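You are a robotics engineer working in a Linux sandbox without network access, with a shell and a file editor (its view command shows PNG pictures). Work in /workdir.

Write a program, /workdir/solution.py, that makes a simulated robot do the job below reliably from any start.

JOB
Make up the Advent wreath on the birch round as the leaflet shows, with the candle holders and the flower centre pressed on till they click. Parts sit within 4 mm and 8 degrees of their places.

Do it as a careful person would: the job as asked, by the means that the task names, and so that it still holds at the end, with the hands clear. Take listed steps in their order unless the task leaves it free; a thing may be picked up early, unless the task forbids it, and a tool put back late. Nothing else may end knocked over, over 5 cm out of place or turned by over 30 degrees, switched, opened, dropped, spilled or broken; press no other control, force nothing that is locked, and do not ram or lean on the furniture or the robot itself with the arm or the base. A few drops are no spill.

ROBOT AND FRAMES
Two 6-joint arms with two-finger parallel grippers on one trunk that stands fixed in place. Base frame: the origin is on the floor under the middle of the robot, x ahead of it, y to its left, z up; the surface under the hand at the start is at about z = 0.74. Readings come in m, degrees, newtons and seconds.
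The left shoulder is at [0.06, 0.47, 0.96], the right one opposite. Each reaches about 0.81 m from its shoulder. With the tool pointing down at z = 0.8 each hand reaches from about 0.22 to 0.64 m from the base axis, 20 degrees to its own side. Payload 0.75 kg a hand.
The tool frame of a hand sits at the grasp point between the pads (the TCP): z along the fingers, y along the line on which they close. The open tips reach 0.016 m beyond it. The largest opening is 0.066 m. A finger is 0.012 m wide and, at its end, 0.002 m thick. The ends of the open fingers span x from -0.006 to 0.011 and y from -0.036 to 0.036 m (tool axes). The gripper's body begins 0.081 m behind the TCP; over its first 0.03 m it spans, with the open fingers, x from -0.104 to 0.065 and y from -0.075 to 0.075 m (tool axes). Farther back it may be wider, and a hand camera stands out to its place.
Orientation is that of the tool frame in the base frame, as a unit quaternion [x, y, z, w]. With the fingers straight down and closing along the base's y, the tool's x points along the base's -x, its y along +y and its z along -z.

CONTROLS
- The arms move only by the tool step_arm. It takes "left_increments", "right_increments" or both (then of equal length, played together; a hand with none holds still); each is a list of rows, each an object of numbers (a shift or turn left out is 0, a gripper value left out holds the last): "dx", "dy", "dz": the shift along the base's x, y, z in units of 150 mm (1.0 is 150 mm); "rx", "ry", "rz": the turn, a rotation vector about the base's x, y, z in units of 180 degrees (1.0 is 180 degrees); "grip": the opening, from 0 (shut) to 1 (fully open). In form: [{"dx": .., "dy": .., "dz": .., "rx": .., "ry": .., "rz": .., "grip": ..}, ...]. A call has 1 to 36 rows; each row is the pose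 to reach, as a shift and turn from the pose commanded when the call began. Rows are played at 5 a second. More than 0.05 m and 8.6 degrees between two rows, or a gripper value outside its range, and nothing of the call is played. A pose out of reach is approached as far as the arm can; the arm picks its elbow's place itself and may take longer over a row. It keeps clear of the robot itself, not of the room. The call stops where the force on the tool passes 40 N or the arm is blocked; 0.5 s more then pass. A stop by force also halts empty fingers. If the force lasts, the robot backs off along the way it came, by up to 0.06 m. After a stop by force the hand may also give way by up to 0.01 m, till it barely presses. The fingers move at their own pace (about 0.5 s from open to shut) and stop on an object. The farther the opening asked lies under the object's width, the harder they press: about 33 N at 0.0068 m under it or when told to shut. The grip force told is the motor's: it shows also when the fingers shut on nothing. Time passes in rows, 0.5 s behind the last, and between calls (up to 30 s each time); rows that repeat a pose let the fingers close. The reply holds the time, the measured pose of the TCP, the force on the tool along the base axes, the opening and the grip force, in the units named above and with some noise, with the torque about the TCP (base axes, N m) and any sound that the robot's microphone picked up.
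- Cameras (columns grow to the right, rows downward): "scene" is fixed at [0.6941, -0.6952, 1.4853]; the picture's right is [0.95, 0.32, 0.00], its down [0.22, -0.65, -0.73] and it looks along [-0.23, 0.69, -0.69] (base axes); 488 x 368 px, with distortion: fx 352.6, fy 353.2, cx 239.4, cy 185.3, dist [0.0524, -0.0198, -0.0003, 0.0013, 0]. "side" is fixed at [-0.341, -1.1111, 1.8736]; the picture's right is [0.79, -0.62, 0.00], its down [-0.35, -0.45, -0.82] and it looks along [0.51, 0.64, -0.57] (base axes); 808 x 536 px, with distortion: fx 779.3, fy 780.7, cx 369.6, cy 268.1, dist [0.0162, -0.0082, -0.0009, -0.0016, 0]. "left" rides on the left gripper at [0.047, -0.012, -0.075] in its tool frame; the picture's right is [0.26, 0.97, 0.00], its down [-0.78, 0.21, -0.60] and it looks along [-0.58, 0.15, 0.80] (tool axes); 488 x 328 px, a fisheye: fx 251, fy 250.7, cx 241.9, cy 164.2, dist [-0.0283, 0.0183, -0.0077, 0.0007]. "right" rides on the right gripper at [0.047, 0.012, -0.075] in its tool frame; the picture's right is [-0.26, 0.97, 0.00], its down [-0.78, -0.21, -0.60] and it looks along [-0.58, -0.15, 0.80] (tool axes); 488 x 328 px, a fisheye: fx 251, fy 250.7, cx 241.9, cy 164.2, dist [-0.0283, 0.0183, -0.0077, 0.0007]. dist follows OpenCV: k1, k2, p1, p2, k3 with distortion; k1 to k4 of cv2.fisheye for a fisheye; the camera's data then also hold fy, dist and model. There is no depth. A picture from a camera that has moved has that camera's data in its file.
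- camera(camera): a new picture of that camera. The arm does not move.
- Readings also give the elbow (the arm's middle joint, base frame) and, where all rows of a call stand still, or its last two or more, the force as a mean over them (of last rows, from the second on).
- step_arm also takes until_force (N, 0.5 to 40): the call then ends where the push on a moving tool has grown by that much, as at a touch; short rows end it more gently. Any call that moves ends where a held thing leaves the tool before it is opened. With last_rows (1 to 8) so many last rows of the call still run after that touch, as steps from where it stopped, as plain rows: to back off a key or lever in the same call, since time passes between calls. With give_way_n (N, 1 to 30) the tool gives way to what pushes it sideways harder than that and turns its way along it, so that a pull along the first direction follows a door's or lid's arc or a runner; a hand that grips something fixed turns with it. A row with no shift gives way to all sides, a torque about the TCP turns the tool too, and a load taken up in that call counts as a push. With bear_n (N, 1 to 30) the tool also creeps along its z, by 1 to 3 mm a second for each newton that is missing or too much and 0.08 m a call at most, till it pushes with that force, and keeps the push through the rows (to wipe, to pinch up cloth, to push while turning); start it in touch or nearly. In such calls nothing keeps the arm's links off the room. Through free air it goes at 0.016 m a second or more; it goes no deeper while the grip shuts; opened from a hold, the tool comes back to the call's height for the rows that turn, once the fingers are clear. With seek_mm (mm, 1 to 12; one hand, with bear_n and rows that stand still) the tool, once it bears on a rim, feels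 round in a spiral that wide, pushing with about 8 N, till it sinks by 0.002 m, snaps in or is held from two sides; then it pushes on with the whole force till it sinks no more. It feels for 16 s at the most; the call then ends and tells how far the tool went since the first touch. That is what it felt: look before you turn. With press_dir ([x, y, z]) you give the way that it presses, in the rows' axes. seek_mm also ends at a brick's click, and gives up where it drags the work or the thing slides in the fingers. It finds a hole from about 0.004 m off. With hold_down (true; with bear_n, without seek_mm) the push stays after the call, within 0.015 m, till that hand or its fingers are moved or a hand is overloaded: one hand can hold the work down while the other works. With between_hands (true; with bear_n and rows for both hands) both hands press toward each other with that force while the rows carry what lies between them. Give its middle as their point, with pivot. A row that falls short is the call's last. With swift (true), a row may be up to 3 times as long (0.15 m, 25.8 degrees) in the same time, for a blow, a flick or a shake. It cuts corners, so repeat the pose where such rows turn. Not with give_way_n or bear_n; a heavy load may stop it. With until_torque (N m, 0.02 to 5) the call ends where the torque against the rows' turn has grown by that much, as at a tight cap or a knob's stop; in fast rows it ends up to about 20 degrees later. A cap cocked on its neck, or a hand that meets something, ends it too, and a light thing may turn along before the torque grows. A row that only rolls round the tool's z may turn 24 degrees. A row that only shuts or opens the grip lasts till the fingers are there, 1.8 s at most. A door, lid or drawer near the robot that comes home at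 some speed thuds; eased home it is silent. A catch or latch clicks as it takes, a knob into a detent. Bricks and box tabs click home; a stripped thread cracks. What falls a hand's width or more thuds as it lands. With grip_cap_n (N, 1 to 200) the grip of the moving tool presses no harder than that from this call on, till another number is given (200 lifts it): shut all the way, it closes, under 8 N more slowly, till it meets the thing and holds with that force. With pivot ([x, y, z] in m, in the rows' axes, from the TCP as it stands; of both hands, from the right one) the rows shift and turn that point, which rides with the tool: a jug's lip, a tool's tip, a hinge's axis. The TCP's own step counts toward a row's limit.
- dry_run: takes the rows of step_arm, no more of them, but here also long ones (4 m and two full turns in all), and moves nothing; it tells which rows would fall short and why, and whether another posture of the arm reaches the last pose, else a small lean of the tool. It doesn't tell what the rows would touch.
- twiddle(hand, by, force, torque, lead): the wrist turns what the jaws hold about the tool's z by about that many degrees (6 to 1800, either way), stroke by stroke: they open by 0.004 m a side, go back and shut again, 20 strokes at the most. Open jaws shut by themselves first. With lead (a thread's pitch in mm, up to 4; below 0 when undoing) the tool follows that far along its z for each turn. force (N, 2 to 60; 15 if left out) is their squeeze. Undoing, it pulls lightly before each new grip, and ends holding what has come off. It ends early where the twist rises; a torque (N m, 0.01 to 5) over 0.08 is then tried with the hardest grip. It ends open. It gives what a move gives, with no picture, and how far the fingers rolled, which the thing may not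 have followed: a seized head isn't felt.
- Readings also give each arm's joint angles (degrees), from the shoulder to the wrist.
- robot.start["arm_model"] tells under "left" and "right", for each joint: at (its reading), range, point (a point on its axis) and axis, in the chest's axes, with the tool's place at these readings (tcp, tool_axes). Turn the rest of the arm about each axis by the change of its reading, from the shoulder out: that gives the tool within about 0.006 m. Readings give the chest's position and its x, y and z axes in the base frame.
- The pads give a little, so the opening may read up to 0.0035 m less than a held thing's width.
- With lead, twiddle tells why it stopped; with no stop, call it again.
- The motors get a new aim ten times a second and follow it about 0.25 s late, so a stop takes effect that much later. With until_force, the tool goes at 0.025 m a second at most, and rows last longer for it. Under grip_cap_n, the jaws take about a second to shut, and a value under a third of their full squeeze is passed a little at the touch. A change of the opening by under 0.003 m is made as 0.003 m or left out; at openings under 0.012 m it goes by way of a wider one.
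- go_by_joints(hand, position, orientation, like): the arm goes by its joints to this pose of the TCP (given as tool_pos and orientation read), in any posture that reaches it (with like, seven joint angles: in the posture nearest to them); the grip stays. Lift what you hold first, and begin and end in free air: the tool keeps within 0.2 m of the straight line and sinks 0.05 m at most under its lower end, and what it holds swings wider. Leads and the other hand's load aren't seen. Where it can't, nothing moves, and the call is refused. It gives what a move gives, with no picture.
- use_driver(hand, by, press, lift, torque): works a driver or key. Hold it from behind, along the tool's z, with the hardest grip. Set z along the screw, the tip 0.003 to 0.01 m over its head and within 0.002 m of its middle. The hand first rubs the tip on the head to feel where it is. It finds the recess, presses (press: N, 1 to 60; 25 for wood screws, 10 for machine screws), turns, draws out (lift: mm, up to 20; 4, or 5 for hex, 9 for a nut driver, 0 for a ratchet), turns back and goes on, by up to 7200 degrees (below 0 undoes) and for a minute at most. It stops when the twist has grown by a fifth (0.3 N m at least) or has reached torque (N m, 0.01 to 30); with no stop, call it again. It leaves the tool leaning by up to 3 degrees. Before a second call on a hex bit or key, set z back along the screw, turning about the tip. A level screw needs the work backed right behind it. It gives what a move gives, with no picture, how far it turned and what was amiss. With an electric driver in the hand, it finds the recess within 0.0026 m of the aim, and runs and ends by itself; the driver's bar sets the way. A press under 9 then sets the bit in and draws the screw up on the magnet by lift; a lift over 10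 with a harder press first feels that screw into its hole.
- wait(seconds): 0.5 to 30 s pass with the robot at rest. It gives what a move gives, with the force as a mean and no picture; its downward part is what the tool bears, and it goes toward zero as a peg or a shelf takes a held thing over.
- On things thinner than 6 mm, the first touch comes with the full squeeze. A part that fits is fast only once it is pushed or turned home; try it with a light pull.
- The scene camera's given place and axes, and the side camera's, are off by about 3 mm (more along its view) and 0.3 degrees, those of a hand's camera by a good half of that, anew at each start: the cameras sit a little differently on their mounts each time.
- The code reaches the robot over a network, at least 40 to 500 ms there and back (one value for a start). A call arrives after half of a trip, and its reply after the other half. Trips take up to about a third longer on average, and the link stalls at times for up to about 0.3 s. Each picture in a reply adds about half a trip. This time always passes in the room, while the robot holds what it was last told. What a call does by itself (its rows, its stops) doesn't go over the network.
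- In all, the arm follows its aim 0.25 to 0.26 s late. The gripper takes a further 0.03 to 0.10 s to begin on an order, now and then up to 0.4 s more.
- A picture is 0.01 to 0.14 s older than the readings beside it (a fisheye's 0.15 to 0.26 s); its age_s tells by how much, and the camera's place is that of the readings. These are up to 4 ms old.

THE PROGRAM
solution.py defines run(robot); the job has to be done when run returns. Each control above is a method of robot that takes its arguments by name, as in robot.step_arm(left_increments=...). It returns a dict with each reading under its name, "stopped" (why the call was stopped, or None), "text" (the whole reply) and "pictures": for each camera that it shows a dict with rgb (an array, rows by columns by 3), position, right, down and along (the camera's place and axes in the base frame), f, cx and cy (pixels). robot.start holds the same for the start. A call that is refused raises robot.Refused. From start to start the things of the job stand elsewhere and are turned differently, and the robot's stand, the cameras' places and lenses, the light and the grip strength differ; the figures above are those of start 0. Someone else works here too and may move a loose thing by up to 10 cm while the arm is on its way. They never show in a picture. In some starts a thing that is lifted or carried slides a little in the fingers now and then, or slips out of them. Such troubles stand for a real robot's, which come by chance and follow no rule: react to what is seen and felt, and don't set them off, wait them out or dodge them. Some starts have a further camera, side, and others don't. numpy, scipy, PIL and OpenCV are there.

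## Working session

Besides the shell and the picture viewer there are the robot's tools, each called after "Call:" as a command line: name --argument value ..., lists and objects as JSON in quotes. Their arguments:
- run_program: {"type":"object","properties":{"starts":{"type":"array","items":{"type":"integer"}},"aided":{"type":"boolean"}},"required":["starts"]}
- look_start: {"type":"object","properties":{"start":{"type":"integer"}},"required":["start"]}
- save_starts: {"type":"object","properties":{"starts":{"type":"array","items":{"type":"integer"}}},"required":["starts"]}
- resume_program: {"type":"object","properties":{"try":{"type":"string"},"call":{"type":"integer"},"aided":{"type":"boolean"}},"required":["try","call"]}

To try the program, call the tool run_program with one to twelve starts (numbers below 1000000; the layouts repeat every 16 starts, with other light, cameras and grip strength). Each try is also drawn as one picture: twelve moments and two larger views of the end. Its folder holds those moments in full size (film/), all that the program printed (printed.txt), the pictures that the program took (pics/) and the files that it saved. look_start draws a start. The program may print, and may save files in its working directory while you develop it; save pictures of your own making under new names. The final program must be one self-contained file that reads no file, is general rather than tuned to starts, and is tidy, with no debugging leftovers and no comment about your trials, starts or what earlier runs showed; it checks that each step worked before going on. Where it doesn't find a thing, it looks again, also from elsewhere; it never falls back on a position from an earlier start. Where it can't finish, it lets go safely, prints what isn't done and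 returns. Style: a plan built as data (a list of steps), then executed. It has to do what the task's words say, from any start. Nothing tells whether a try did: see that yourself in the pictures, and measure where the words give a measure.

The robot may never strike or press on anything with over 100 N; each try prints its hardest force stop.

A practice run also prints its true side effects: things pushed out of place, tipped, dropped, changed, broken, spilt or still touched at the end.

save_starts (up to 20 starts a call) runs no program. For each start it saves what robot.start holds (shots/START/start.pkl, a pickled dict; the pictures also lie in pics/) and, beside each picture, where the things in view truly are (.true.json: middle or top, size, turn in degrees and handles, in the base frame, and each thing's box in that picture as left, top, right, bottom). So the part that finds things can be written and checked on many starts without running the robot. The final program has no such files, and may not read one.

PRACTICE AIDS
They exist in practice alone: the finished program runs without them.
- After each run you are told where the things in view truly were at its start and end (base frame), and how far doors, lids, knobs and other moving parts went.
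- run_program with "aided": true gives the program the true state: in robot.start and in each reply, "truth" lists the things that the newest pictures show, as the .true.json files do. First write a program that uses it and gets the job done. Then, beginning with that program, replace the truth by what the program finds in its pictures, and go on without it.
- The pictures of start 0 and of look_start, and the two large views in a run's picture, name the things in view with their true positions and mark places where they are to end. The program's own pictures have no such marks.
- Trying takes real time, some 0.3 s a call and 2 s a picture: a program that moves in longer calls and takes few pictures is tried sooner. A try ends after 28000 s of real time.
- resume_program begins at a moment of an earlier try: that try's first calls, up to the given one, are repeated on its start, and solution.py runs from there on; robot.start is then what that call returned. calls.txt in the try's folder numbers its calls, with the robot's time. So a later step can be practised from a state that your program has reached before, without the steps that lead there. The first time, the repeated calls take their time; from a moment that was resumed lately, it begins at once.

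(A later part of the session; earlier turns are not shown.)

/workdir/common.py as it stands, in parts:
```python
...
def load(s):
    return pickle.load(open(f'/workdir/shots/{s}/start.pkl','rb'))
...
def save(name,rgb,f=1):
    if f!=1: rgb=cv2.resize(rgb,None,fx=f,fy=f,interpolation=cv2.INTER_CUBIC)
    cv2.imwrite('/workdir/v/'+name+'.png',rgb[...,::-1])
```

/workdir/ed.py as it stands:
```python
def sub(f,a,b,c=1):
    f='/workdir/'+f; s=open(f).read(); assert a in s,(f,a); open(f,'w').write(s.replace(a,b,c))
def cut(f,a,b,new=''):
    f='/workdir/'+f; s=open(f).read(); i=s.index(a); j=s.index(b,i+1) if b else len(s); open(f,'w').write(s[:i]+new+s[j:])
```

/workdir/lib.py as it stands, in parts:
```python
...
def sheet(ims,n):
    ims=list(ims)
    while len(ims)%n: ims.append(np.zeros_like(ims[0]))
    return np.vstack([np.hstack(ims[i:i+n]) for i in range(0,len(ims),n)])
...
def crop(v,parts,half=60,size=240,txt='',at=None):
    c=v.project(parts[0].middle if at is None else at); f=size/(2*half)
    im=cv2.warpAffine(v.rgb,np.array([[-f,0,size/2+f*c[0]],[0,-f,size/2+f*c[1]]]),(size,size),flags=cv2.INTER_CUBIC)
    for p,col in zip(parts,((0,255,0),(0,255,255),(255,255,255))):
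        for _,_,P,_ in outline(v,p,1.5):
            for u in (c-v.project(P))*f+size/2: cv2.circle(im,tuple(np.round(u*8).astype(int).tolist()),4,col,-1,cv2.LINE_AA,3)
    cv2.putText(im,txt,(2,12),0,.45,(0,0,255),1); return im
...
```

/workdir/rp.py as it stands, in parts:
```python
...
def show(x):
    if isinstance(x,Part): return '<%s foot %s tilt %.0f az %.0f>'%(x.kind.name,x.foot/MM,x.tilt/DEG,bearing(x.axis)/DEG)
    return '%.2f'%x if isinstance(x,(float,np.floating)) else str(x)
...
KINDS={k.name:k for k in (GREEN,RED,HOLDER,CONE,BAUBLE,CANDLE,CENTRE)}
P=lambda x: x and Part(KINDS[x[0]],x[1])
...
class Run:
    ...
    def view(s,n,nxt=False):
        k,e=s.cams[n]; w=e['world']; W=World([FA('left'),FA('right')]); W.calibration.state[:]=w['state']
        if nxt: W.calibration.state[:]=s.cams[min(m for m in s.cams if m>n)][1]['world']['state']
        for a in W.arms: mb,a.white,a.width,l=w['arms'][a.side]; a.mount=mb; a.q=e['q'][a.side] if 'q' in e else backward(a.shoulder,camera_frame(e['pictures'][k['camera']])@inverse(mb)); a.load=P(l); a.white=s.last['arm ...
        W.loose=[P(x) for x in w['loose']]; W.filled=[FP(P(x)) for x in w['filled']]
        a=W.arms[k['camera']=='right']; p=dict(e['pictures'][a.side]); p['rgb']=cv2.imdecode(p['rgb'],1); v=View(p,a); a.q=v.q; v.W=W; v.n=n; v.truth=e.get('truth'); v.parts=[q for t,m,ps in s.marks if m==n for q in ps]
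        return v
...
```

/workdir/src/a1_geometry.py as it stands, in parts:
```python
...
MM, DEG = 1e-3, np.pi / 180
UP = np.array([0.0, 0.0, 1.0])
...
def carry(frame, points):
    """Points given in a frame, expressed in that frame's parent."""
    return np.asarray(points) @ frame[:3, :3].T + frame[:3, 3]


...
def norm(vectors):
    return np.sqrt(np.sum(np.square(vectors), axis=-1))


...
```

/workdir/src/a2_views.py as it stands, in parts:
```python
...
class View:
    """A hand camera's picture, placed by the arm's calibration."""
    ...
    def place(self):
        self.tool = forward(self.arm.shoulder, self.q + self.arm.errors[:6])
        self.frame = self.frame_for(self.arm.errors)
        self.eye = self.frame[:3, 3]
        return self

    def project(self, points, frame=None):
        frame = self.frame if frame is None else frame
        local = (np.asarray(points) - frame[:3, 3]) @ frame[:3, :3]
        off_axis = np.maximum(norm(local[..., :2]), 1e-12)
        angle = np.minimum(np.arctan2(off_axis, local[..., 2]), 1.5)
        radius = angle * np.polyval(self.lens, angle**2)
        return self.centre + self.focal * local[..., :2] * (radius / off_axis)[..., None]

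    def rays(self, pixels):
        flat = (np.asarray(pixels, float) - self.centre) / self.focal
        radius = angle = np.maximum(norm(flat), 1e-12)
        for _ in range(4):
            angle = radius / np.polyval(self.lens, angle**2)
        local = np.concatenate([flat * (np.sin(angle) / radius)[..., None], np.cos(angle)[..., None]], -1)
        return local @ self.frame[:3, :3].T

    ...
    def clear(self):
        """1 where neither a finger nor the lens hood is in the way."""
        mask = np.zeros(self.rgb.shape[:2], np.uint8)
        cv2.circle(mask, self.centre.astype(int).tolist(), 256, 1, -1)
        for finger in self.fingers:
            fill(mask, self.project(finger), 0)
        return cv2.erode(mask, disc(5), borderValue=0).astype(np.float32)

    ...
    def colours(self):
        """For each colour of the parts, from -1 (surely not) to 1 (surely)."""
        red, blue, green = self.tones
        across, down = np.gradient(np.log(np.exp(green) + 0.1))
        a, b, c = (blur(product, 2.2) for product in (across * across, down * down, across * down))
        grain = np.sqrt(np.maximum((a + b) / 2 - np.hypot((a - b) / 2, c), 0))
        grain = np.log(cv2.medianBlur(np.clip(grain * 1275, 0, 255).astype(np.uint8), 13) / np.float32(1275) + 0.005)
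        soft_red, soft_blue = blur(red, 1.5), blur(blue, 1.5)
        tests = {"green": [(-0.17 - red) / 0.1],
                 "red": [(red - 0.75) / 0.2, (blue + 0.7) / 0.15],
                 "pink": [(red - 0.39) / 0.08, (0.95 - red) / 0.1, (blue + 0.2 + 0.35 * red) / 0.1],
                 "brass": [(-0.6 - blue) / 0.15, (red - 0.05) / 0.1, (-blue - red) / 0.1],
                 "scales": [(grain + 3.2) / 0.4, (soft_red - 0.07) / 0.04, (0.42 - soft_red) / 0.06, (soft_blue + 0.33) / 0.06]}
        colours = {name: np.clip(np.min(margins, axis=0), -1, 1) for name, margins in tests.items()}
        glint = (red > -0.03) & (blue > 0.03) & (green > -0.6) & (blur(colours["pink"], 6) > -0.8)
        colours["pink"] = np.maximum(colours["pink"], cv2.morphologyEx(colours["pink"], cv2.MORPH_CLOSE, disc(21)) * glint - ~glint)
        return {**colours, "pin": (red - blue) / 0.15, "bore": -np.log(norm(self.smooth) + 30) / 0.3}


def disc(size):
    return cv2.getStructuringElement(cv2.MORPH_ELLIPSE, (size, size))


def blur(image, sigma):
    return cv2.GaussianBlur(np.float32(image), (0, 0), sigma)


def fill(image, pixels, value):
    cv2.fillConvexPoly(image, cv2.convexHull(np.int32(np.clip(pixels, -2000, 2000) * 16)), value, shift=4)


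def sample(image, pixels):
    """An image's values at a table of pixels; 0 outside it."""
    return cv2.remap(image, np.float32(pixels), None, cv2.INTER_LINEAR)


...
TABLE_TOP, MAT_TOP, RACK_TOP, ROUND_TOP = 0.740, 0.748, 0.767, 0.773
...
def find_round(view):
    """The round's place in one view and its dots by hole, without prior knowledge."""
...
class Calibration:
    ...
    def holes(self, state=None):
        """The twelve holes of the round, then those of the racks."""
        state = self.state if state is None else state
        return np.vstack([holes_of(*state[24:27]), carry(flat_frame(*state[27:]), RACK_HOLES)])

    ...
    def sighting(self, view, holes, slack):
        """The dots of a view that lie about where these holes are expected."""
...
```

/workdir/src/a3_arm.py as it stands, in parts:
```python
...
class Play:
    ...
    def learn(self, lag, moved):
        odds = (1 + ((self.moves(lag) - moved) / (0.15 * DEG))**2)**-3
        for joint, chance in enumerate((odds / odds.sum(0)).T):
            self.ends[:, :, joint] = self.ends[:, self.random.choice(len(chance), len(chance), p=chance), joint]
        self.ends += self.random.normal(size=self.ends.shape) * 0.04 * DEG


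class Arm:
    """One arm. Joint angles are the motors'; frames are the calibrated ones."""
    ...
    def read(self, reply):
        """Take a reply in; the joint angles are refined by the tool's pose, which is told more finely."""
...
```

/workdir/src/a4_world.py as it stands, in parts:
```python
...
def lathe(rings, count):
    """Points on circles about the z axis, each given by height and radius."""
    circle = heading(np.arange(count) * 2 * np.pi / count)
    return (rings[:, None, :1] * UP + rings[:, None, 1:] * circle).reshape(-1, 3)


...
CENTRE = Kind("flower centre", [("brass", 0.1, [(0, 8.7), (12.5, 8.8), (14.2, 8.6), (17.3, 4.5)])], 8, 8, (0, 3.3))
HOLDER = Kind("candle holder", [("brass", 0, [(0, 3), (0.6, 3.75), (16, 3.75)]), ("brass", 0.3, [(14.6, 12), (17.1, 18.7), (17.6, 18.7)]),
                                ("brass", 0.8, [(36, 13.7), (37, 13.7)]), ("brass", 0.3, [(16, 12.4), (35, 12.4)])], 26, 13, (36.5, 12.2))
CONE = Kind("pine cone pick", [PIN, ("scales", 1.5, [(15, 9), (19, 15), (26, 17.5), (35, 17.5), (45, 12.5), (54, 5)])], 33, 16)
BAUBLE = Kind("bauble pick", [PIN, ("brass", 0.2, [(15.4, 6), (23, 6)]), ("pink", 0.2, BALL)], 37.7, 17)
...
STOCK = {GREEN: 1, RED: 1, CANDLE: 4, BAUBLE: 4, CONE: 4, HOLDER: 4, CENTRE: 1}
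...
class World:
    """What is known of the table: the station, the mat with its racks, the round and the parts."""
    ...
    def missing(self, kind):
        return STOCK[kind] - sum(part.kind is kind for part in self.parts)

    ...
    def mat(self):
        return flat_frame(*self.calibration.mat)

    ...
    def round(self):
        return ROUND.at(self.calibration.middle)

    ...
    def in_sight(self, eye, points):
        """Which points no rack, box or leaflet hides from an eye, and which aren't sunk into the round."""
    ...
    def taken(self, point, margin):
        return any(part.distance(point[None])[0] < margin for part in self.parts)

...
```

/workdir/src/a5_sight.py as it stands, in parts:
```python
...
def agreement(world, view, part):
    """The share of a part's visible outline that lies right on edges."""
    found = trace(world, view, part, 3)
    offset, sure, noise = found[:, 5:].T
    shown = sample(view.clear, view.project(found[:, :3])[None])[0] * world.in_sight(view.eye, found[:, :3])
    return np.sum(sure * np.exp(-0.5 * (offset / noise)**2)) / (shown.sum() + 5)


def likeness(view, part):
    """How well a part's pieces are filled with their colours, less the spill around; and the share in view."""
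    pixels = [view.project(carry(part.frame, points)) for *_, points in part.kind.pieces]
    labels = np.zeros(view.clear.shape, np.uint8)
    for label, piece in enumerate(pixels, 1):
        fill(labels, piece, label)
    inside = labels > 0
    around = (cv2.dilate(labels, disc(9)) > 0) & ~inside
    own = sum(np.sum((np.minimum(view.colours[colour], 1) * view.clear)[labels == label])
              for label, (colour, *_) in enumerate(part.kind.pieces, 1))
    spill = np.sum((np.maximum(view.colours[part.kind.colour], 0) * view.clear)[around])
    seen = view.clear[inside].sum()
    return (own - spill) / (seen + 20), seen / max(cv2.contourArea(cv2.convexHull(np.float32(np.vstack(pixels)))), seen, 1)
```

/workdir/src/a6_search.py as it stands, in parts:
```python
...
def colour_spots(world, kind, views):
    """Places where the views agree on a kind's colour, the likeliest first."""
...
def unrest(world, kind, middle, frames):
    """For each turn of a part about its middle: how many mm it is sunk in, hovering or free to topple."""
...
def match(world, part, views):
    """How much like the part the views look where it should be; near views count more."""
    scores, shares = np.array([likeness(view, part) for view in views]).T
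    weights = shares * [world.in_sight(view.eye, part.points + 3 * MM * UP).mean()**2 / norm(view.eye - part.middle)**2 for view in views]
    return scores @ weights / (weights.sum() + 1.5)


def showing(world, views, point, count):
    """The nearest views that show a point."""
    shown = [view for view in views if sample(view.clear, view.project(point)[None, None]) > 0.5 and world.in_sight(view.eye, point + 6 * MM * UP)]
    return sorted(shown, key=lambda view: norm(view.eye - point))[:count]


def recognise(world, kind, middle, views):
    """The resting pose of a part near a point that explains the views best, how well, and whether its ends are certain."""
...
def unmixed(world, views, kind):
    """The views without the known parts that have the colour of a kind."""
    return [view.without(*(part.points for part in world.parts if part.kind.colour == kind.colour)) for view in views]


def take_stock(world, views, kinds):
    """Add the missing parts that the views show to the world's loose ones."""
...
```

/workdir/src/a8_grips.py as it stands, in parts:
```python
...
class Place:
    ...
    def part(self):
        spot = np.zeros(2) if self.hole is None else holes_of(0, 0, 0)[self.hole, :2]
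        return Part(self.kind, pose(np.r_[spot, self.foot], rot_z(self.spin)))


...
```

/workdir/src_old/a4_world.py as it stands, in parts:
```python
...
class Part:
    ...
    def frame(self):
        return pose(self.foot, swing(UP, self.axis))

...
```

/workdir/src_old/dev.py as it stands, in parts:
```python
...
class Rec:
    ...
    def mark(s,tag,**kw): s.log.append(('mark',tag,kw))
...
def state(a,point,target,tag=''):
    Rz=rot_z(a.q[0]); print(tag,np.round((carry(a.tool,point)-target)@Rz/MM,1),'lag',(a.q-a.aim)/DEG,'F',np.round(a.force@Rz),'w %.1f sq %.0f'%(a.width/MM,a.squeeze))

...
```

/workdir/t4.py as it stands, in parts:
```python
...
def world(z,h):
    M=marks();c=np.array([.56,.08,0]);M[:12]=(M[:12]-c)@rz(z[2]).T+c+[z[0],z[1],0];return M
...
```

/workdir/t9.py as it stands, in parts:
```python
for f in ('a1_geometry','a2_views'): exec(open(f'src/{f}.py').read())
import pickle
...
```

Call:
run_program --starts '[0]' --aided true

```text
start 0: the program ran to its end; ended at 75 s after 342 calls; force stops 0; side effects: none; picture: runs/017_start0/film.png
truly, at the start (base frame, m): red candle middle [0.455, -0.11, 0.8], turned -90.0 degrees; pine cone pick middle [0.455, 0.34, 0.779], turned -90.0 degrees; bauble pick middle [0.406, 0.462, 0.775], turned 30.0 degrees; red candle middle [0.525, -0.11, 0.8], turned -90.0 degrees; pine cone pick middle [0.525, 0.34, 0.779], turned -90.0 degrees; bauble pick middle [0.525, 0.41, 0.779], turned -90.0 degrees; red candle middle [0.595, -0.11, 0.8], turned -90.0 degrees; pine cone pick middle [0.577, 0.494, 0.775], turned -30.0 degrees; bauble pick middle [0.595, 0.376, 0.77], turned -179.0 degrees; red candle middle [0.665, -0.11, 0.8], turned -90.0 degrees; pine cone pick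 middle [0.752, 0.346, 0.759], turned -117.0 degrees; bauble pick middle [0.697, 0.42, 0.775], turned -176.0 degrees; green leaf whorl middle [0.728, -0.262, 0.753], turned 177.0 degrees; red petal whorl middle [0.475, -0.303, 0.754], turned 159.0 degrees; candle holder middle [0.369, 0.227, 0.758], turned -135.0 degrees; candle holder middle [0.374, 0.316, 0.758], turned 128.0 degrees
truly, at the end (base frame, m): red candle middle [0.455, -0.11, 0.8], turned -90.0 degrees; pine cone pick middle [0.455, 0.34, 0.779], turned -90.0 degrees; bauble pick middle [0.406, 0.462, 0.775], turned 30.0 degrees; red candle middle [0.525, -0.11, 0.8], turned -90.0 degrees; pine cone pick middle [0.525, 0.34, 0.779], turned -90.0 degrees; bauble pick middle [0.525, 0.41, 0.779], turned -90.0 degrees; red candle middle [0.595, -0.11, 0.8], turned -90.0 degrees; pine cone pick middle [0.577, 0.494, 0.775], turned -30.0 degrees; bauble pick middle [0.595, 0.376, 0.77], turned -179.0 degrees; red candle middle [0.665, -0.11, 0.8], turned -90.0 degrees; pine cone pick middle [0.752, 0.346, 0.759], turned -117.0 degrees; bauble pick middle [0.697, 0.42, 0.775], turned -176.0 degrees; green leaf whorl middle [0.728, -0.262, 0.753], turned 177.0 degrees; red petal whorl middle [0.475, -0.303, 0.754], turned 159.0 degrees; candle holder middle [0.369, 0.227, 0.758], turned -135.0 degrees; candle holder middle [0.374, 0.316, 0.758], turned 128.0 degrees
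wy 0.15 lean 30 roll 0:  z0.92 x>0.181 z0.96 x>0.181 z0.99 x>0.133
wy 0.15 lean 60 roll 0:  z0.84 x>0.197 z0.88 x>0.173 z0.92 x>0.124 z0.96 x>0.108 z0.99 x>0.108
wy 0.15 lean 40 roll 180:  z0.88 x>0.108 z0.92 x>0.108 z0.96 x>0.108 z0.99 x>0.108
wy 0.15 lean 60 roll 120:  z0.84 x>0.197 z0.88 x>0.173 z0.92 x>0.173 z0.96 x>0.116 z0.99 x>0.108
wy -0.03 lean 30 roll 0:  z0.92 x>0.181 z0.96 x>0.181 z0.99 x>0.133
wy -0.03 lean 60 roll 0:  z0.84 x>0.206 z0.88 x>0.173 z0.92 x>0.124 z0.96 x>0.108 z0.99 x>0.108
wy -0.03 lean 40 roll 180:  z0.88 x>0.108 z0.92 x>0.108 z0.96 x>0.108 z0.99 x>0.108
wy -0.03 lean 60 roll 120:  z0.84 x>0.206 z0.88 x>0.173 z0.92 x>0.173 z0.96 x>0.116 z0.99 x>0.108
wy 0.30 lean 30 roll 0:  z0.92 x>0.181 z0.96 x>0.181 z0.99 x>0.133
wy 0.30 lean 60 roll 0:  z0.84 x>0.108 z0.88 x>0.108 z0.92 x>0.124 z0.96 x>0.108 z0.99 x>0.108
wy 0.30 lean 40 roll 180:  z0.88 x>0.189 z0.92 x>0.173 z0.96 x>0.141 z0.99 x>0.133
wy 0.30 lean 60 roll 120:  z0.84 x>0.206 z0.88 x>0.173 z0.92 x>0.173 z0.96 x>0.116 z0.99 x>0.108
wy 0.70 lean 30 roll 0:  z0.92 x>0.108 z0.96 x>0.108 z0.99 x>0.108
wy 0.70 lean 60 roll 0:  z0.84 x>0.108 z0.88 x>0.108 z0.92 x>0.108 z0.96 x>0.108 z0.99 x>0.108
wy 0.70 lean 40 roll 180:  z0.88 x>0.141 z0.92 x>0.108 z0.96 x>0.108 z0.99 x>0.108
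wy 0.70 lean 60 roll 120:  z0.84 x>0.108 z0.88 x>0.108 z0.92 x>0.108 z0.96 x>0.108 z0.99 x>0.108
every row is in reach
every row is in reach
every row is in reach
every row is in reach
cpu 1 s, filled 0
```

```bash
cd /workdir
python - <<'E'
import glob,pickle,re,collections
c=collections.Counter()
for d in glob.glob('/workdir/runs/0[01][0-9]_start*'):
    try: L=pickle.load(open(d+'/log.pkl','rb'))
    except Exception as ex: continue
    for x in L:
        if len(x)==3 and isinstance(x[2],dict) and 'text' in x[2] and 'out of reach' in x[2]['text']:
            l=[l for l in x[2]['text'].split('\n') if 'out of reach' in l][0]; nrows=len([v for k,v in x[1].items() if 'increments' in k][0]) if x[0]=='step_arm' else 0
            key=re.sub(r'[\d.]+','N',l)[:150]
            if not c[key]: print(nrows,l[:330])
            c[key]+=1
E
cat > lib2.py <<'E'
"""e7 data with the current classes"""
from rp import *
import os
E7={0:'008',2:'008',**{k:'009' for k in (1,3,4,5,6,7,8)},**{k:'010' for k in range(9,16)}}
def e7(s):
    L=pickle.load(open(f'/workdir/runs/{E7[s]}_start{s}/log.pkl','rb')); st=pickle.load(open(f'/workdir/shots/{s}/start.pkl','rb'))
    class Rb: start=st
    W=World([Arm(Rb,'left'),Arm(Rb,'right')]); V=[]; mk=None; T=None
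    for n,k,e in L:
        if n=='mark':
            mk=(k,e)
            if k=='truth': T=e['T']
        elif n=='camera':
            if k['camera'] in('left','right'):
                a=W.arms[k['camera']=='right']; p=dict(e['pictures'][a.side]); p['rgb']=cv2.imdecode(p['rgb'],1); v=View(p,a); v.mark=mk; v.truth=e.get('truth'); V.append(v)
        elif 'left_tool_pos' in e:
            for a in W.arms: a.read(e)
    C=W.calibration; f=f'/tmp/e7cal_{s}.pkl'
    if os.path.exists(f): C.state[:],W.arms[0].white,W.arms[1].white=pickle.load(open(f,'rb'))
    else:
        F=[(v,f_) for v in V if v.mark is None for f_ in [find_round(v)] if f_]; C.spot[:]=np.median([x[0] for v,x in F],0); S=[(v,*x[1:]) for v,x in F]; C.learn(S); C.mat[:]=C.spot
        for a in W.arms:
            ring=carry(W.mat,lathe(np.array([[MAT_TOP,.15]]),36))[None]; sh=np.vstack([sample(v.smooth,v.place().project(ring))[0] for v,_,_ in S if v.arm is a]); a.white=np.log(np.median(sh[(sh[:,1]>70)&(sh[:,2]>.82*sh[:,1])],axis=0)+6)
        C.learn([C.sighting(v.place(),range(12,24),3*MM) for v in V if v.mark and v.mark[0]=='survey'])
        pickle.dump((C.state.copy(),W.arms[0].white,W.arms[1].white),open(f,'wb'))
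    for v in V: v.place()
    W.T=T; return W,V
def still(v,t): return any(u['name']==t['name'] and norm(np.array(u['centre'])-t['centre'])<.003 for u in v.truth)
def pairs(V):
    S=[v for v in V if v.mark and v.mark[0]=='close']
    return [(a.mark[1]['t'],[a,b]) for a,b in zip(S[::2],S[1::2]) if still(a,a.mark[1]['t']) and still(b,a.mark[1]['t'])]
def stocked(s,fresh=False):
    W,V=e7(s); f=f'/tmp/e7stock_{s}.pkl'
    if os.path.exists(f) and not fresh: W.loose=[P(x) for x in pickle.load(open(f,'rb'))]
    else:
        take_stock(W,[v for v in V if v.mark and v.mark[0] in('survey','close')],STOCK); pickle.dump([(p.kind.name,p.frame) for p in W.loose],open(f,'wb'))
    return W,V
E
cat > t67.py <<'E'
from lib2 import *
for s in map(int,sys.argv[1].split(',')):
    W,V=stocked(s,True); out=[]
    for t in W.T:
        k=KINDS[t['name']]; c=[p for p in W.loose if p.kind is k]; p=min(c,key=lambda p:norm(p.middle-t['centre'])) if c else None
        if p is None or norm((p.middle-t['centre'])[:2])>.018: out.append('MISS %s %s t%.0f'%(k.name,np.round(np.array(t['centre'])*1000),t['tilt']))
        elif abs(p.tilt/DEG-t['tilt'])>12: out.append('tilt %s %s t%.0f got %.0f'%(k.name,np.round(np.array(t['centre'])*1000),t['tilt'],p.tilt/DEG))
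    print(s,[W.missing(k) for k in STOCK],*out,sep=' | ',flush=True)
E
(python t67.py 0,1,2,3,4,5,6,7 > /tmp/o1 2>&1 & python t67.py 8,9,10,11,12,13,14,15 > /tmp/o2 2>&1; wait); cat /tmp/o1 /tmp/o2
```

```text
19 left hand out of reach, approached as far as the arm can: row 17 (row 17: the arm would meet the robot's body; short by 0.02 m and 1.0 degrees)
22 left hand out of reach, approached as far as the arm can: row 12 (row 12: joint 6 at its end (1 is at the shoulder); short by 0.002 m and 6.0 degrees)
1 left hand out of reach, approached as far as the arm can: row 1 (row 1: the arm can't take that pose from this posture; short by 0.0 m and 3.0 degrees)
0 | [0, 0, 0, 0, 0, 0, 0]
1 | [0, 0, 0, 0, 0, 0, 0]
2 | [0, 0, 0, 1, 0, 0, 0] | tilt pine cone pick [525. 290. 779.] t0 got 84 | MISS bauble pick [520. 415. 775.] t0
3 | [0, 0, 0, 0, 0, 0, 0]
4 | [0, 0, 0, 0, 0, 1, 0] | tilt bauble pick [583. 520. 767.] t49 got 34 | MISS candle holder [378. 227. 758.] t0
5 | [0, 0, 0, 1, 0, 0, 0] | MISS bauble pick [651. 447. 775.] t0
6 | [0, 0, 0, 1, 0, 0, 0] | MISS bauble pick [406. 422. 775.] t0 | tilt pine cone pick [595. 290. 779.] t0 got 130
7 | [0, 0, 0, 0, 0, 0, 0]
8 | [0, 0, 0, 0, 0, 0, 0] | tilt pine cone pick [455. 340. 779.] t0 got 101
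9 | [0, 0, 0, 0, 0, 0, 0]
10 | [0, 0, 0, 0, 0, 0, 0] | tilt pine cone pick [455. 340. 779.] t0 got 118
11 | [0, 0, 0, 0, 0, 0, 0]
12 | [0, 0, 0, 0, 0, 0, 0]
13 | [0, 0, 0, 0, 0, 0, 0] | tilt pine cone pick [595. 290. 779.] t0 got 121 | tilt pine cone pick [665. 290. 779.] t0 got 118
14 | [0, 0, 0, 0, 0, 0, 0]
15 | [0, 0, 0, 0, 0, 2, 0] | MISS red candle [ 455. -110.  800.] t0 | tilt pine cone pick [449. 306. 770.] t39 got 2 | MISS red candle [ 525. -110.  800.] t0 | MISS red candle [ 595. -110.  800.] t0 | MISS red candle [ 665. -110.  800.] t0 | MISS green leaf whorl [ 654. -323.  754.] t0 | MISS red petal whorl [ 491. -268.  754.] t0
```

```bash
cd /workdir && cat > t68.py <<'E'
from lib2 import *
W,V=stocked(15); C=W.calibration; print(C.state[:6]/DEG,C.state[12:18]/DEG,C.spot/[MM,MM,DEG],C.mat/[MM,MM,DEG])
for v in V:
    if v.mark is None:
        f=find_round(v); print(v.arm.side,f and (f[0]/[MM,MM,DEG],f[2]))
for p in W.loose: print(show(p))
E
python t68.py
```

```text
[ 2.2 -0.1  0.1 -2.1  0.2  4.6] [ 1.4  1.3 -2.  -0.9 -3.5 -4.9] [569.6  92.1   1.4] [569.1  92.4   1.4]
left (array([569.8,  91.9,   1.5]), array([5, 2, 6, 1, 0, 9]))
left (array([569.9,  92. ,   1.5]), array([ 3,  0,  4, 11, 10,  6,  9]))
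left (array([569.7,  92.6,   1.7]), array([ 3,  2,  4,  1,  0, 10,  8,  9]))
left (array([569.6,  92.8,   1.6]), array([ 2,  6,  1,  0,  8, 11,  9]))
left None
left (array([569.9,  91.8,   1.7]), array([7, 4, 8, 3, 2, 1, 0]))
left (array([569. ,  92.2,   1.5]), array([6, 5, 7, 4, 3, 0]))
right (array([570. ,  92. ,   1.5]), array([5, 7, 8, 3, 9, 0]))
right (array([569. ,  91.8,   1.2]), array([5, 4, 6, 3, 7, 0, 9]))
right (array([569.6,  92. ,   1.2]), array([6, 3, 7, 2, 8, 9, 0]))
right None
right None
right (array([568.8,  91.7,   1.8]), array([7, 6, 8, 5, 9, 0]))
<green leaf whorl foot [ 670.9 -311.3  744.6] tilt 1 az 153>
<red petal whorl foot [ 509.3 -258.9  745.6] tilt 1 az 174>
<red candle foot [470.7 -97.8 751.8] tilt 1 az -138>
<red candle foot [539.1 -95.5 751.6] tilt 1 az -94>
<red candle foot [608.3 -94.3 748.8] tilt 1 az -86>
<red candle foot [680.9 -92.  748.9] tilt 1 az -107>
<bauble pick foot [460.8 517.1 740.3] tilt 0 az -56>
<bauble pick foot [610.8 398.1 748.2] tilt 1 az -141>
<bauble pick foot [525.1 421.2 752.5] tilt 1 az -12>
<bauble pick foot [617.6 485.5 749.2] tilt 1 az 62>
<pine cone pick foot [455.  312.8 741. ] tilt 2 az -126>
<pine cone pick foot [680.1 478.  748.4] tilt 1 az -136>
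<pine cone pick foot [556.  520.8 739.1] tilt 2 az -105>
<pine cone pick foot [382.  320.6 739.4] tilt 2 az 39>
<candle holder foot [414.9 254.9 747.7] tilt 1 az -61>
<candle holder foot [521.5 333.8 749. ] tilt 49 az -90>
<flower centre foot [621.9 322.9 758.6] tilt 1 az -107>
```

```bash
cd /workdir && cat > t68.py <<'E'
from lib2 import *
W,V=stocked(15); V=[v for v in V if v.mark and v.mark[0] in('survey','close')]
print([(t['name'],t['centre'],t['tilt']) for t in W.T if 'holder' in t['name']])
c=W.loose.pop(); ims=[]
from itertools import islice
rest=unmixed(W,V,HOLDER)
for spot in islice(colour_spots(W,HOLDER,rest),5):
    near=showing(W,rest,spot,4); p,m,ce=recognise(W,HOLDER,spot,near); p2,m2,_=recognise(W,CENTRE,spot,near); print(spot/MM,W.taken(spot,5*MM),show(p),'%.2f'%m,'match %.2f'%match(W,p,near),unrest(W,HOLDER,p.middle,p.frame[None,:3,:3]),'| centre %.2f'%m2)
    for v in near: v.n=0
    ims+=[crop(v,[p,p2],50,300) for v in near]
save('a',sheet(ims[:12],4))
E
python t68.py
```

```text
[('candle holder', [0.41, 0.246, 0.766], 0), ('candle holder', [0.518, 0.309, 0.762], 49)]
[611.6 315.5 769. ] False <candle holder foot [615.6 300.7 750.1] tilt 50 az 87> 0.24 match 0.27 [0.] | centre 0.26
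[629.5 316.  761. ] False <candle holder foot [610.6 327.4 745.6] tilt 35 az -46> 0.27 match 0.32 [1.7] | centre 0.22
[708.1 293.9 769. ] False <candle holder foot [687.4 291.1 750. ] tilt 47 az -1> 0.13 match 0.16 [0.] | centre 0.19
[ 586.8 -141.2  761. ] False <candle holder foot [ 589.2 -151.1  727.5] tilt 38 az 55> -0.66 match -0.40 [12.] | centre 0.31
[720.4 282.2 761. ] False <candle holder foot [692.5 290.3 747.4] tilt 38 az 0> 0.08 match 0.11 [0.4] | centre 0.01
```

View /workdir/v/a.png

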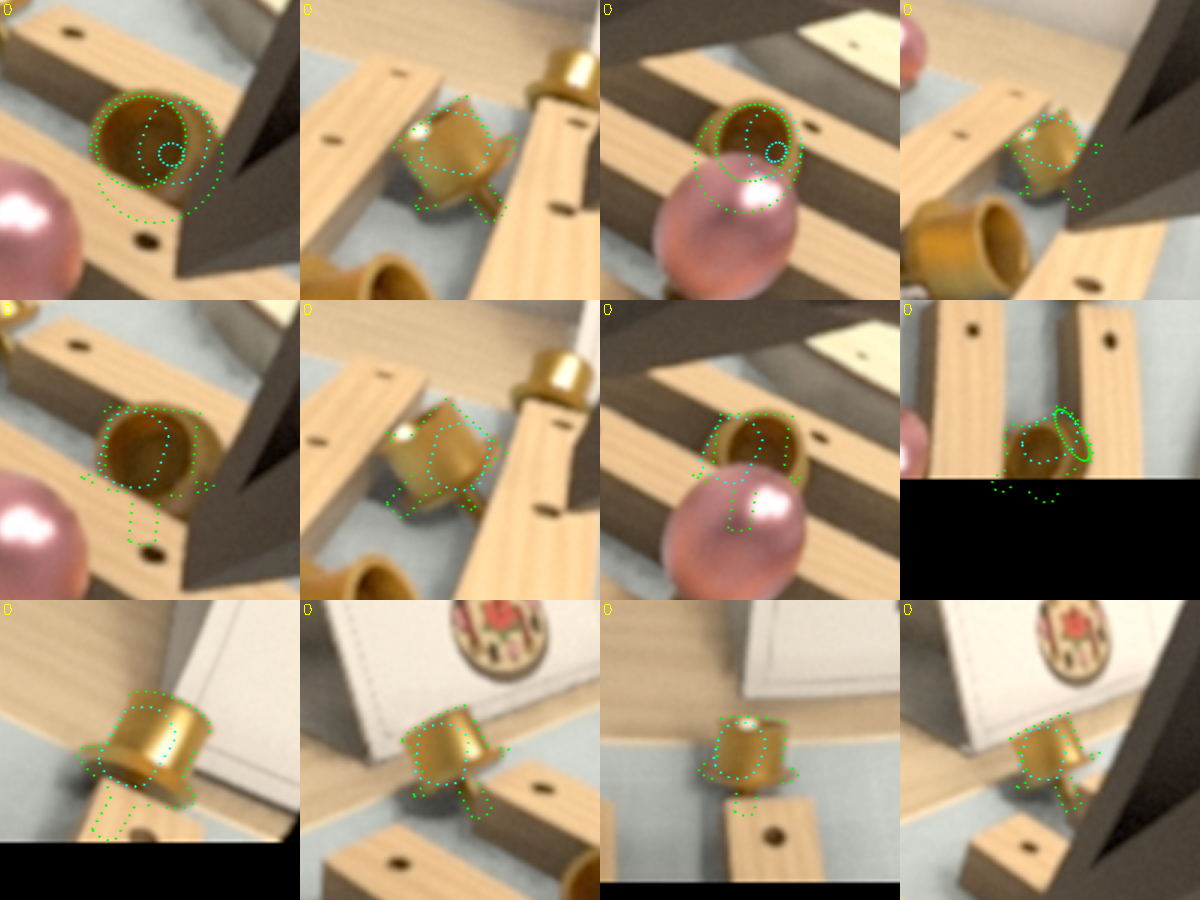

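```bash
cd /workdir && cat > t69.py <<'E'
from lib2 import *
np.set_printoptions(precision=2)
for s in range(16):
    W,V=stocked(s); V=[v for v in V if v.mark and v.mark[0] in('survey','close') and v.arm.side=='left']; line=''
    pts=(W.calibration.holes()[12:24]+[.02,0,0]); pts=pts[[not W.taken(p,.012) for p in pts]]; c=[]
    for v in V:
        px=v.project(pts)[None]; ok=sample(v.clear,px)[0]>.9; c.append(np.stack([sample(t,px)[0] for t in v.tones],1)[ok])
    line+='rack %s'%np.median(np.vstack(c),0)
    for K in (HOLDER,BAUBLE,CONE):
        c=[];ms=[]
        for p in W.loose:
            if p.kind is K:
                near=showing(W,V,p.middle,4); ms.append((match(W,p,near),np.mean([agreement(W,v,p) for v in near])))
                for v in near[:2]:
                    m=np.zeros(v.clear.shape,np.uint8); fill(m,v.project(carry(p.frame,K.pieces[-1][2])),1); m=cv2.erode(m,disc(5))*v.clear>0; c.append(np.stack([t[m] for t in v.tones],1))
        c=np.vstack(c); line+=' | %s %s b75 %.2f minM %.2f minA %.2f'%(K.name[:4],np.median(c,0)[:2],np.percentile(c[:,1],75),*np.min(ms,0))
    print(s,line)
E
python t69.py
```

```text
0 rack [ 0.28 -0.35 -0.03] | cand [ 0.54 -1.23] b75 -0.96 minM 0.52 minA 0.53 | baub [ 0.6  -0.04] b75 0.00 minM 0.79 minA 0.59 | pine [ 0.2  -0.16] b75 -0.12 minM 0.53 minA 0.56
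1 rack [ 0.29 -0.34 -0.01] | cand [ 0.52 -1.16] b75 -0.93 minM 0.55 minA 0.54 | baub [ 0.59 -0.04] b75 0.00 minM 0.78 minA 0.65 | pine [ 0.19 -0.15] b75 -0.11 minM 0.52 minA 0.66
2 rack [ 0.28 -0.31 -0.02] | cand [ 0.52 -1.21] b75 -0.94 minM 0.46 minA 0.53 | baub [ 0.58 -0.02] b75 0.02 minM 0.83 minA 0.59 | pine [ 0.18 -0.13] b75 -0.10 minM 0.47 minA 0.49
3 rack [ 0.23 -0.34 -0.01] | cand [ 0.46 -1.03] b75 -0.90 minM 0.49 minA 0.48 | baub [ 0.57 -0.03] b75 0.02 minM 0.73 minA 0.60 | pine [ 0.18 -0.13] b75 -0.09 minM 0.62 minA 0.70
4 rack [ 0.27 -0.35 -0.  ] | cand [ 0.45 -1.04] b75 -0.89 minM 0.51 minA 0.50 | baub [ 0.58 -0.02] b75 0.02 minM 0.81 minA 0.49 | pine [ 0.18 -0.14] b75 -0.10 minM 0.65 minA 0.68
5 rack [ 0.28 -0.37 -0.03] | cand [ 0.54 -1.22] b75 -0.96 minM 0.60 minA 0.63 | baub [ 0.59 -0.04] b75 0.00 minM 0.76 minA 0.42 | pine [ 0.18 -0.13] b75 -0.10 minM 0.55 minA 0.64
6 rack [ 0.26 -0.33 -0.01] | cand [ 0.47 -1.13] b75 -0.94 minM 0.48 minA 0.53 | baub [ 0.57 -0.01] b75 0.03 minM 0.75 minA 0.67 | pine [ 0.18 -0.14] b75 -0.11 minM 0.63 minA 0.57
7 rack [ 0.27 -0.32 -0.06] | cand [ 0.51 -1.14] b75 -0.91 minM 0.59 minA 0.44 | baub [ 0.57 -0.02] b75 0.02 minM 0.77 minA 0.64 | pine [ 0.17 -0.13] b75 -0.10 minM 0.69 minA 0.68
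8 rack [ 0.26 -0.34  0.02] | cand [ 0.51 -1.19] b75 -0.95 minM 0.50 minA 0.61 | baub [ 0.59 -0.04] b75 0.00 minM 0.75 minA 0.46 | pine [ 0.19 -0.15] b75 -0.12 minM 0.66 minA 0.54
9 rack [ 0.27 -0.31 -0.05] | cand [ 0.51 -1.13] b75 -0.92 minM 0.52 minA 0.59 | baub [ 0.59 -0.03] b75 0.01 minM 0.79 minA 0.60 | pine [ 0.18 -0.14] b75 -0.11 minM 0.65 minA 0.68
10 rack [ 0.27 -0.31  0.  ] | cand [ 0.51 -1.23] b75 -0.98 minM 0.42 minA 0.55 | baub [ 0.58 -0.03] b75 0.01 minM 0.74 minA 0.63 | pine [ 0.19 -0.15] b75 -0.12 minM 0.33 minA 0.59
11 rack [ 0.28 -0.36 -0.01] | cand [ 0.52 -1.19] b75 -0.95 minM 0.58 minA 0.61 | baub [ 0.58 -0.03] b75 0.02 minM 0.82 minA 0.62 | pine [ 0.18 -0.14] b75 -0.11 minM 0.53 minA 0.67
12 rack [ 0.29 -0.35 -0.02] | cand [ 0.47 -1.08] b75 -0.92 minM 0.65 minA 0.58 | baub [ 0.58 -0.02] b75 0.03 minM 0.79 minA 0.57 | pine [ 0.17 -0.12] b75 -0.09 minM 0.65 minA 0.67
13 rack [ 0.27 -0.36  0.04] | cand [ 0.51 -1.17] b75 -0.98 minM 0.49 minA 0.65 | baub [ 0.58 -0.02] b75 0.02 minM 0.73 minA 0.59 | pine [ 0.18 -0.14] b75 -0.10 minM 0.67 minA 0.49
14 rack [ 0.27 -0.34  0.02] | cand [ 0.53 -1.24] b75 -0.99 minM 0.53 minA 0.58 | baub [ 0.6  -0.05] b75 -0.01 minM 0.81 minA 0.63 | pine [ 0.19 -0.15] b75 -0.11 minM 0.74 minA 0.67
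15 rack [ 0.25 -0.33  0.01] | cand [ 0.48 -1.13] b75 -0.93 minM 0.65 minA 0.40 | baub [ 0.57 -0.02] b75 0.01 minM 0.78 minA 0.61 | pine [ 0.16 -0.14] b75 -0.11 minM 0.59 minA 0.63
```

```bash
cd /workdir && cat > t68.py <<'E'
from lib2 import *
np.set_printoptions(precision=2)
W,V=stocked(15); V=[v for v in V if v.mark and v.mark[0] in('survey','close')]
c=W.loose.pop(); ims=[]
rest=unmixed(W,V,HOLDER)
for spot in (np.array([611.6,315.5,769])*MM,np.array([708.1,293.9,769])*MM):
    near=showing(W,rest,spot,4); p,m,ce=recognise(W,HOLDER,spot,near)
    for v in near:
        print(np.array(likeness(v,p)),'%.2f'%W.in_sight(v.eye,p.points+3*MM*UP).mean(),'%.2f'%norm(v.eye-p.middle),'%.2f'%agreement(W,v,p))
        v.n=0; ims.append(crop(v,[p],40,250)); u=copy(v); u.rgb=np.dstack([np.uint8((v.colours['brass']+1)*127)]*2+[np.uint8(v.clear*255)]); ims.append(crop(u,[p],40,250,gain=False))
save('a',sheet(ims,4))
E
python t68.py
```

```text
[0.4  0.82] 0.93 0.21 0.64
[0.42 0.81] 0.95 0.23 0.47
[-0.15  1.  ] 0.86 0.26 0.47
[0.42 0.53] 0.85 0.30 0.49
[0.1  0.81] 0.80 0.22 0.55
[0.13 0.77] 0.82 0.27 0.44
[0.17 0.84] 0.80 0.29 0.31
[0.35 0.62] 0.88 0.32 0.35
```

View /workdir/v/a.png

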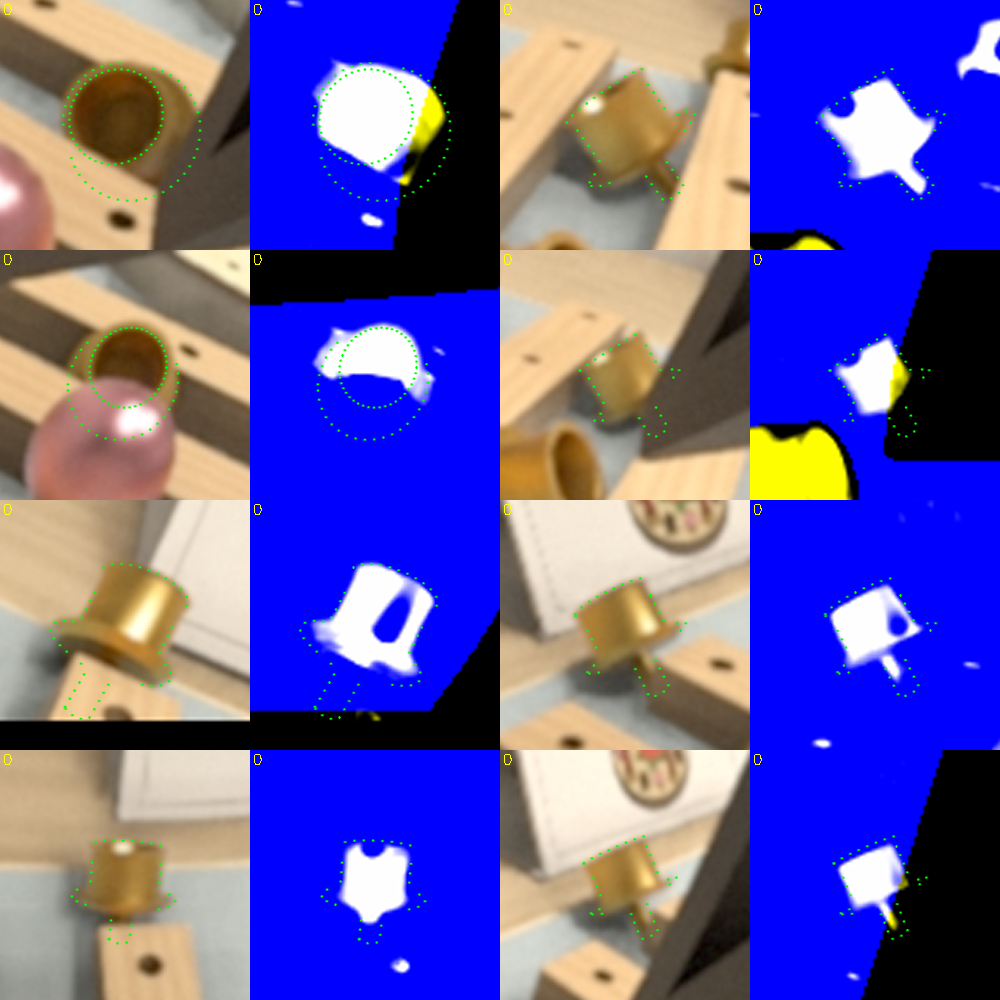

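```bash
cd /workdir && cat ed.py && cat > /tmp/p1.py <<'E'
from ed import *
sub('a2_views','''        glint = (red > -0.03) & (blue > 0.03) & (green > -0.6) & (blur(colours["pink"], 6) > -0.8)
        colours["pink"] = np.maximum(colours["pink"], cv2.morphologyEx(colours["pink"], cv2.MORPH_CLOSE, disc(21)) * glint - ~glint)
''','''        for name, glint in (("pink", (red > -0.03) & (blue > 0.03) & (green > -0.6)), ("brass", green > 0)):
            colours[name] = np.where(glint, cv2.morphologyEx(colours[name], cv2.MORPH_CLOSE, disc(21)), colours[name])
''')
cut('a5_sight','def likeness(',None,'''def likeness(world, view, part):
    """How well a part's pieces are filled with their colours, less the spill around; and the share in view."""
    pixels = [view.project(carry(part.frame, points)) for *_, points in part.kind.pieces]
    labels = np.zeros(view.clear.shape, np.uint8)
    for label, piece in enumerate(pixels, 1):
        fill(labels, piece, label)
    inside = np.nonzero(cv2.erode(labels, disc(3)) * view.clear)
    around = (cv2.dilate(labels, disc(11)) > 0) & (cv2.dilate(labels, disc(3)) == 0)
    own = np.choose(labels[inside] - 1, [np.clip(view.colours[colour][inside], -1, 1) for colour, *_ in part.kind.pieces])
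    behind = view.eye + view.rays(np.transpose(inside[::-1])) * norm(part.middle - view.eye)
    own = own[(own > 0) | world.in_sight(view.eye, behind)]
    spill = np.sum((np.maximum(view.colours[part.kind.colour], 0) * view.clear)[around]) / (view.clear[around].sum() + 20)
    area = cv2.contourArea(cv2.convexHull(np.float32(np.vstack(pixels))))
    return own.sum() / (len(own) + 20) - spill, len(own) / max(area, len(own), 1)
''')
E
sed -n 1,20p ed.py
```

```text
def sub(f,a,b,c=1):
    f='/workdir/'+f; s=open(f).read(); assert a in s,(f,a); open(f,'w').write(s.replace(a,b,c))
def cut(f,a,b,new=''):
    f='/workdir/'+f; s=open(f).read(); i=s.index(a); j=s.index(b,i+1) if b else len(s); open(f,'w').write(s[:i]+new+s[j:])
def sub(f,a,b,c=1):
    f='/workdir/'+f; s=open(f).read(); assert a in s,(f,a); open(f,'w').write(s.replace(a,b,c))
def cut(f,a,b,new=''):
    f='/workdir/'+f; s=open(f).read(); i=s.index(a); j=s.index(b,i+1) if b else len(s); open(f,'w').write(s[:i]+new+s[j:])
```

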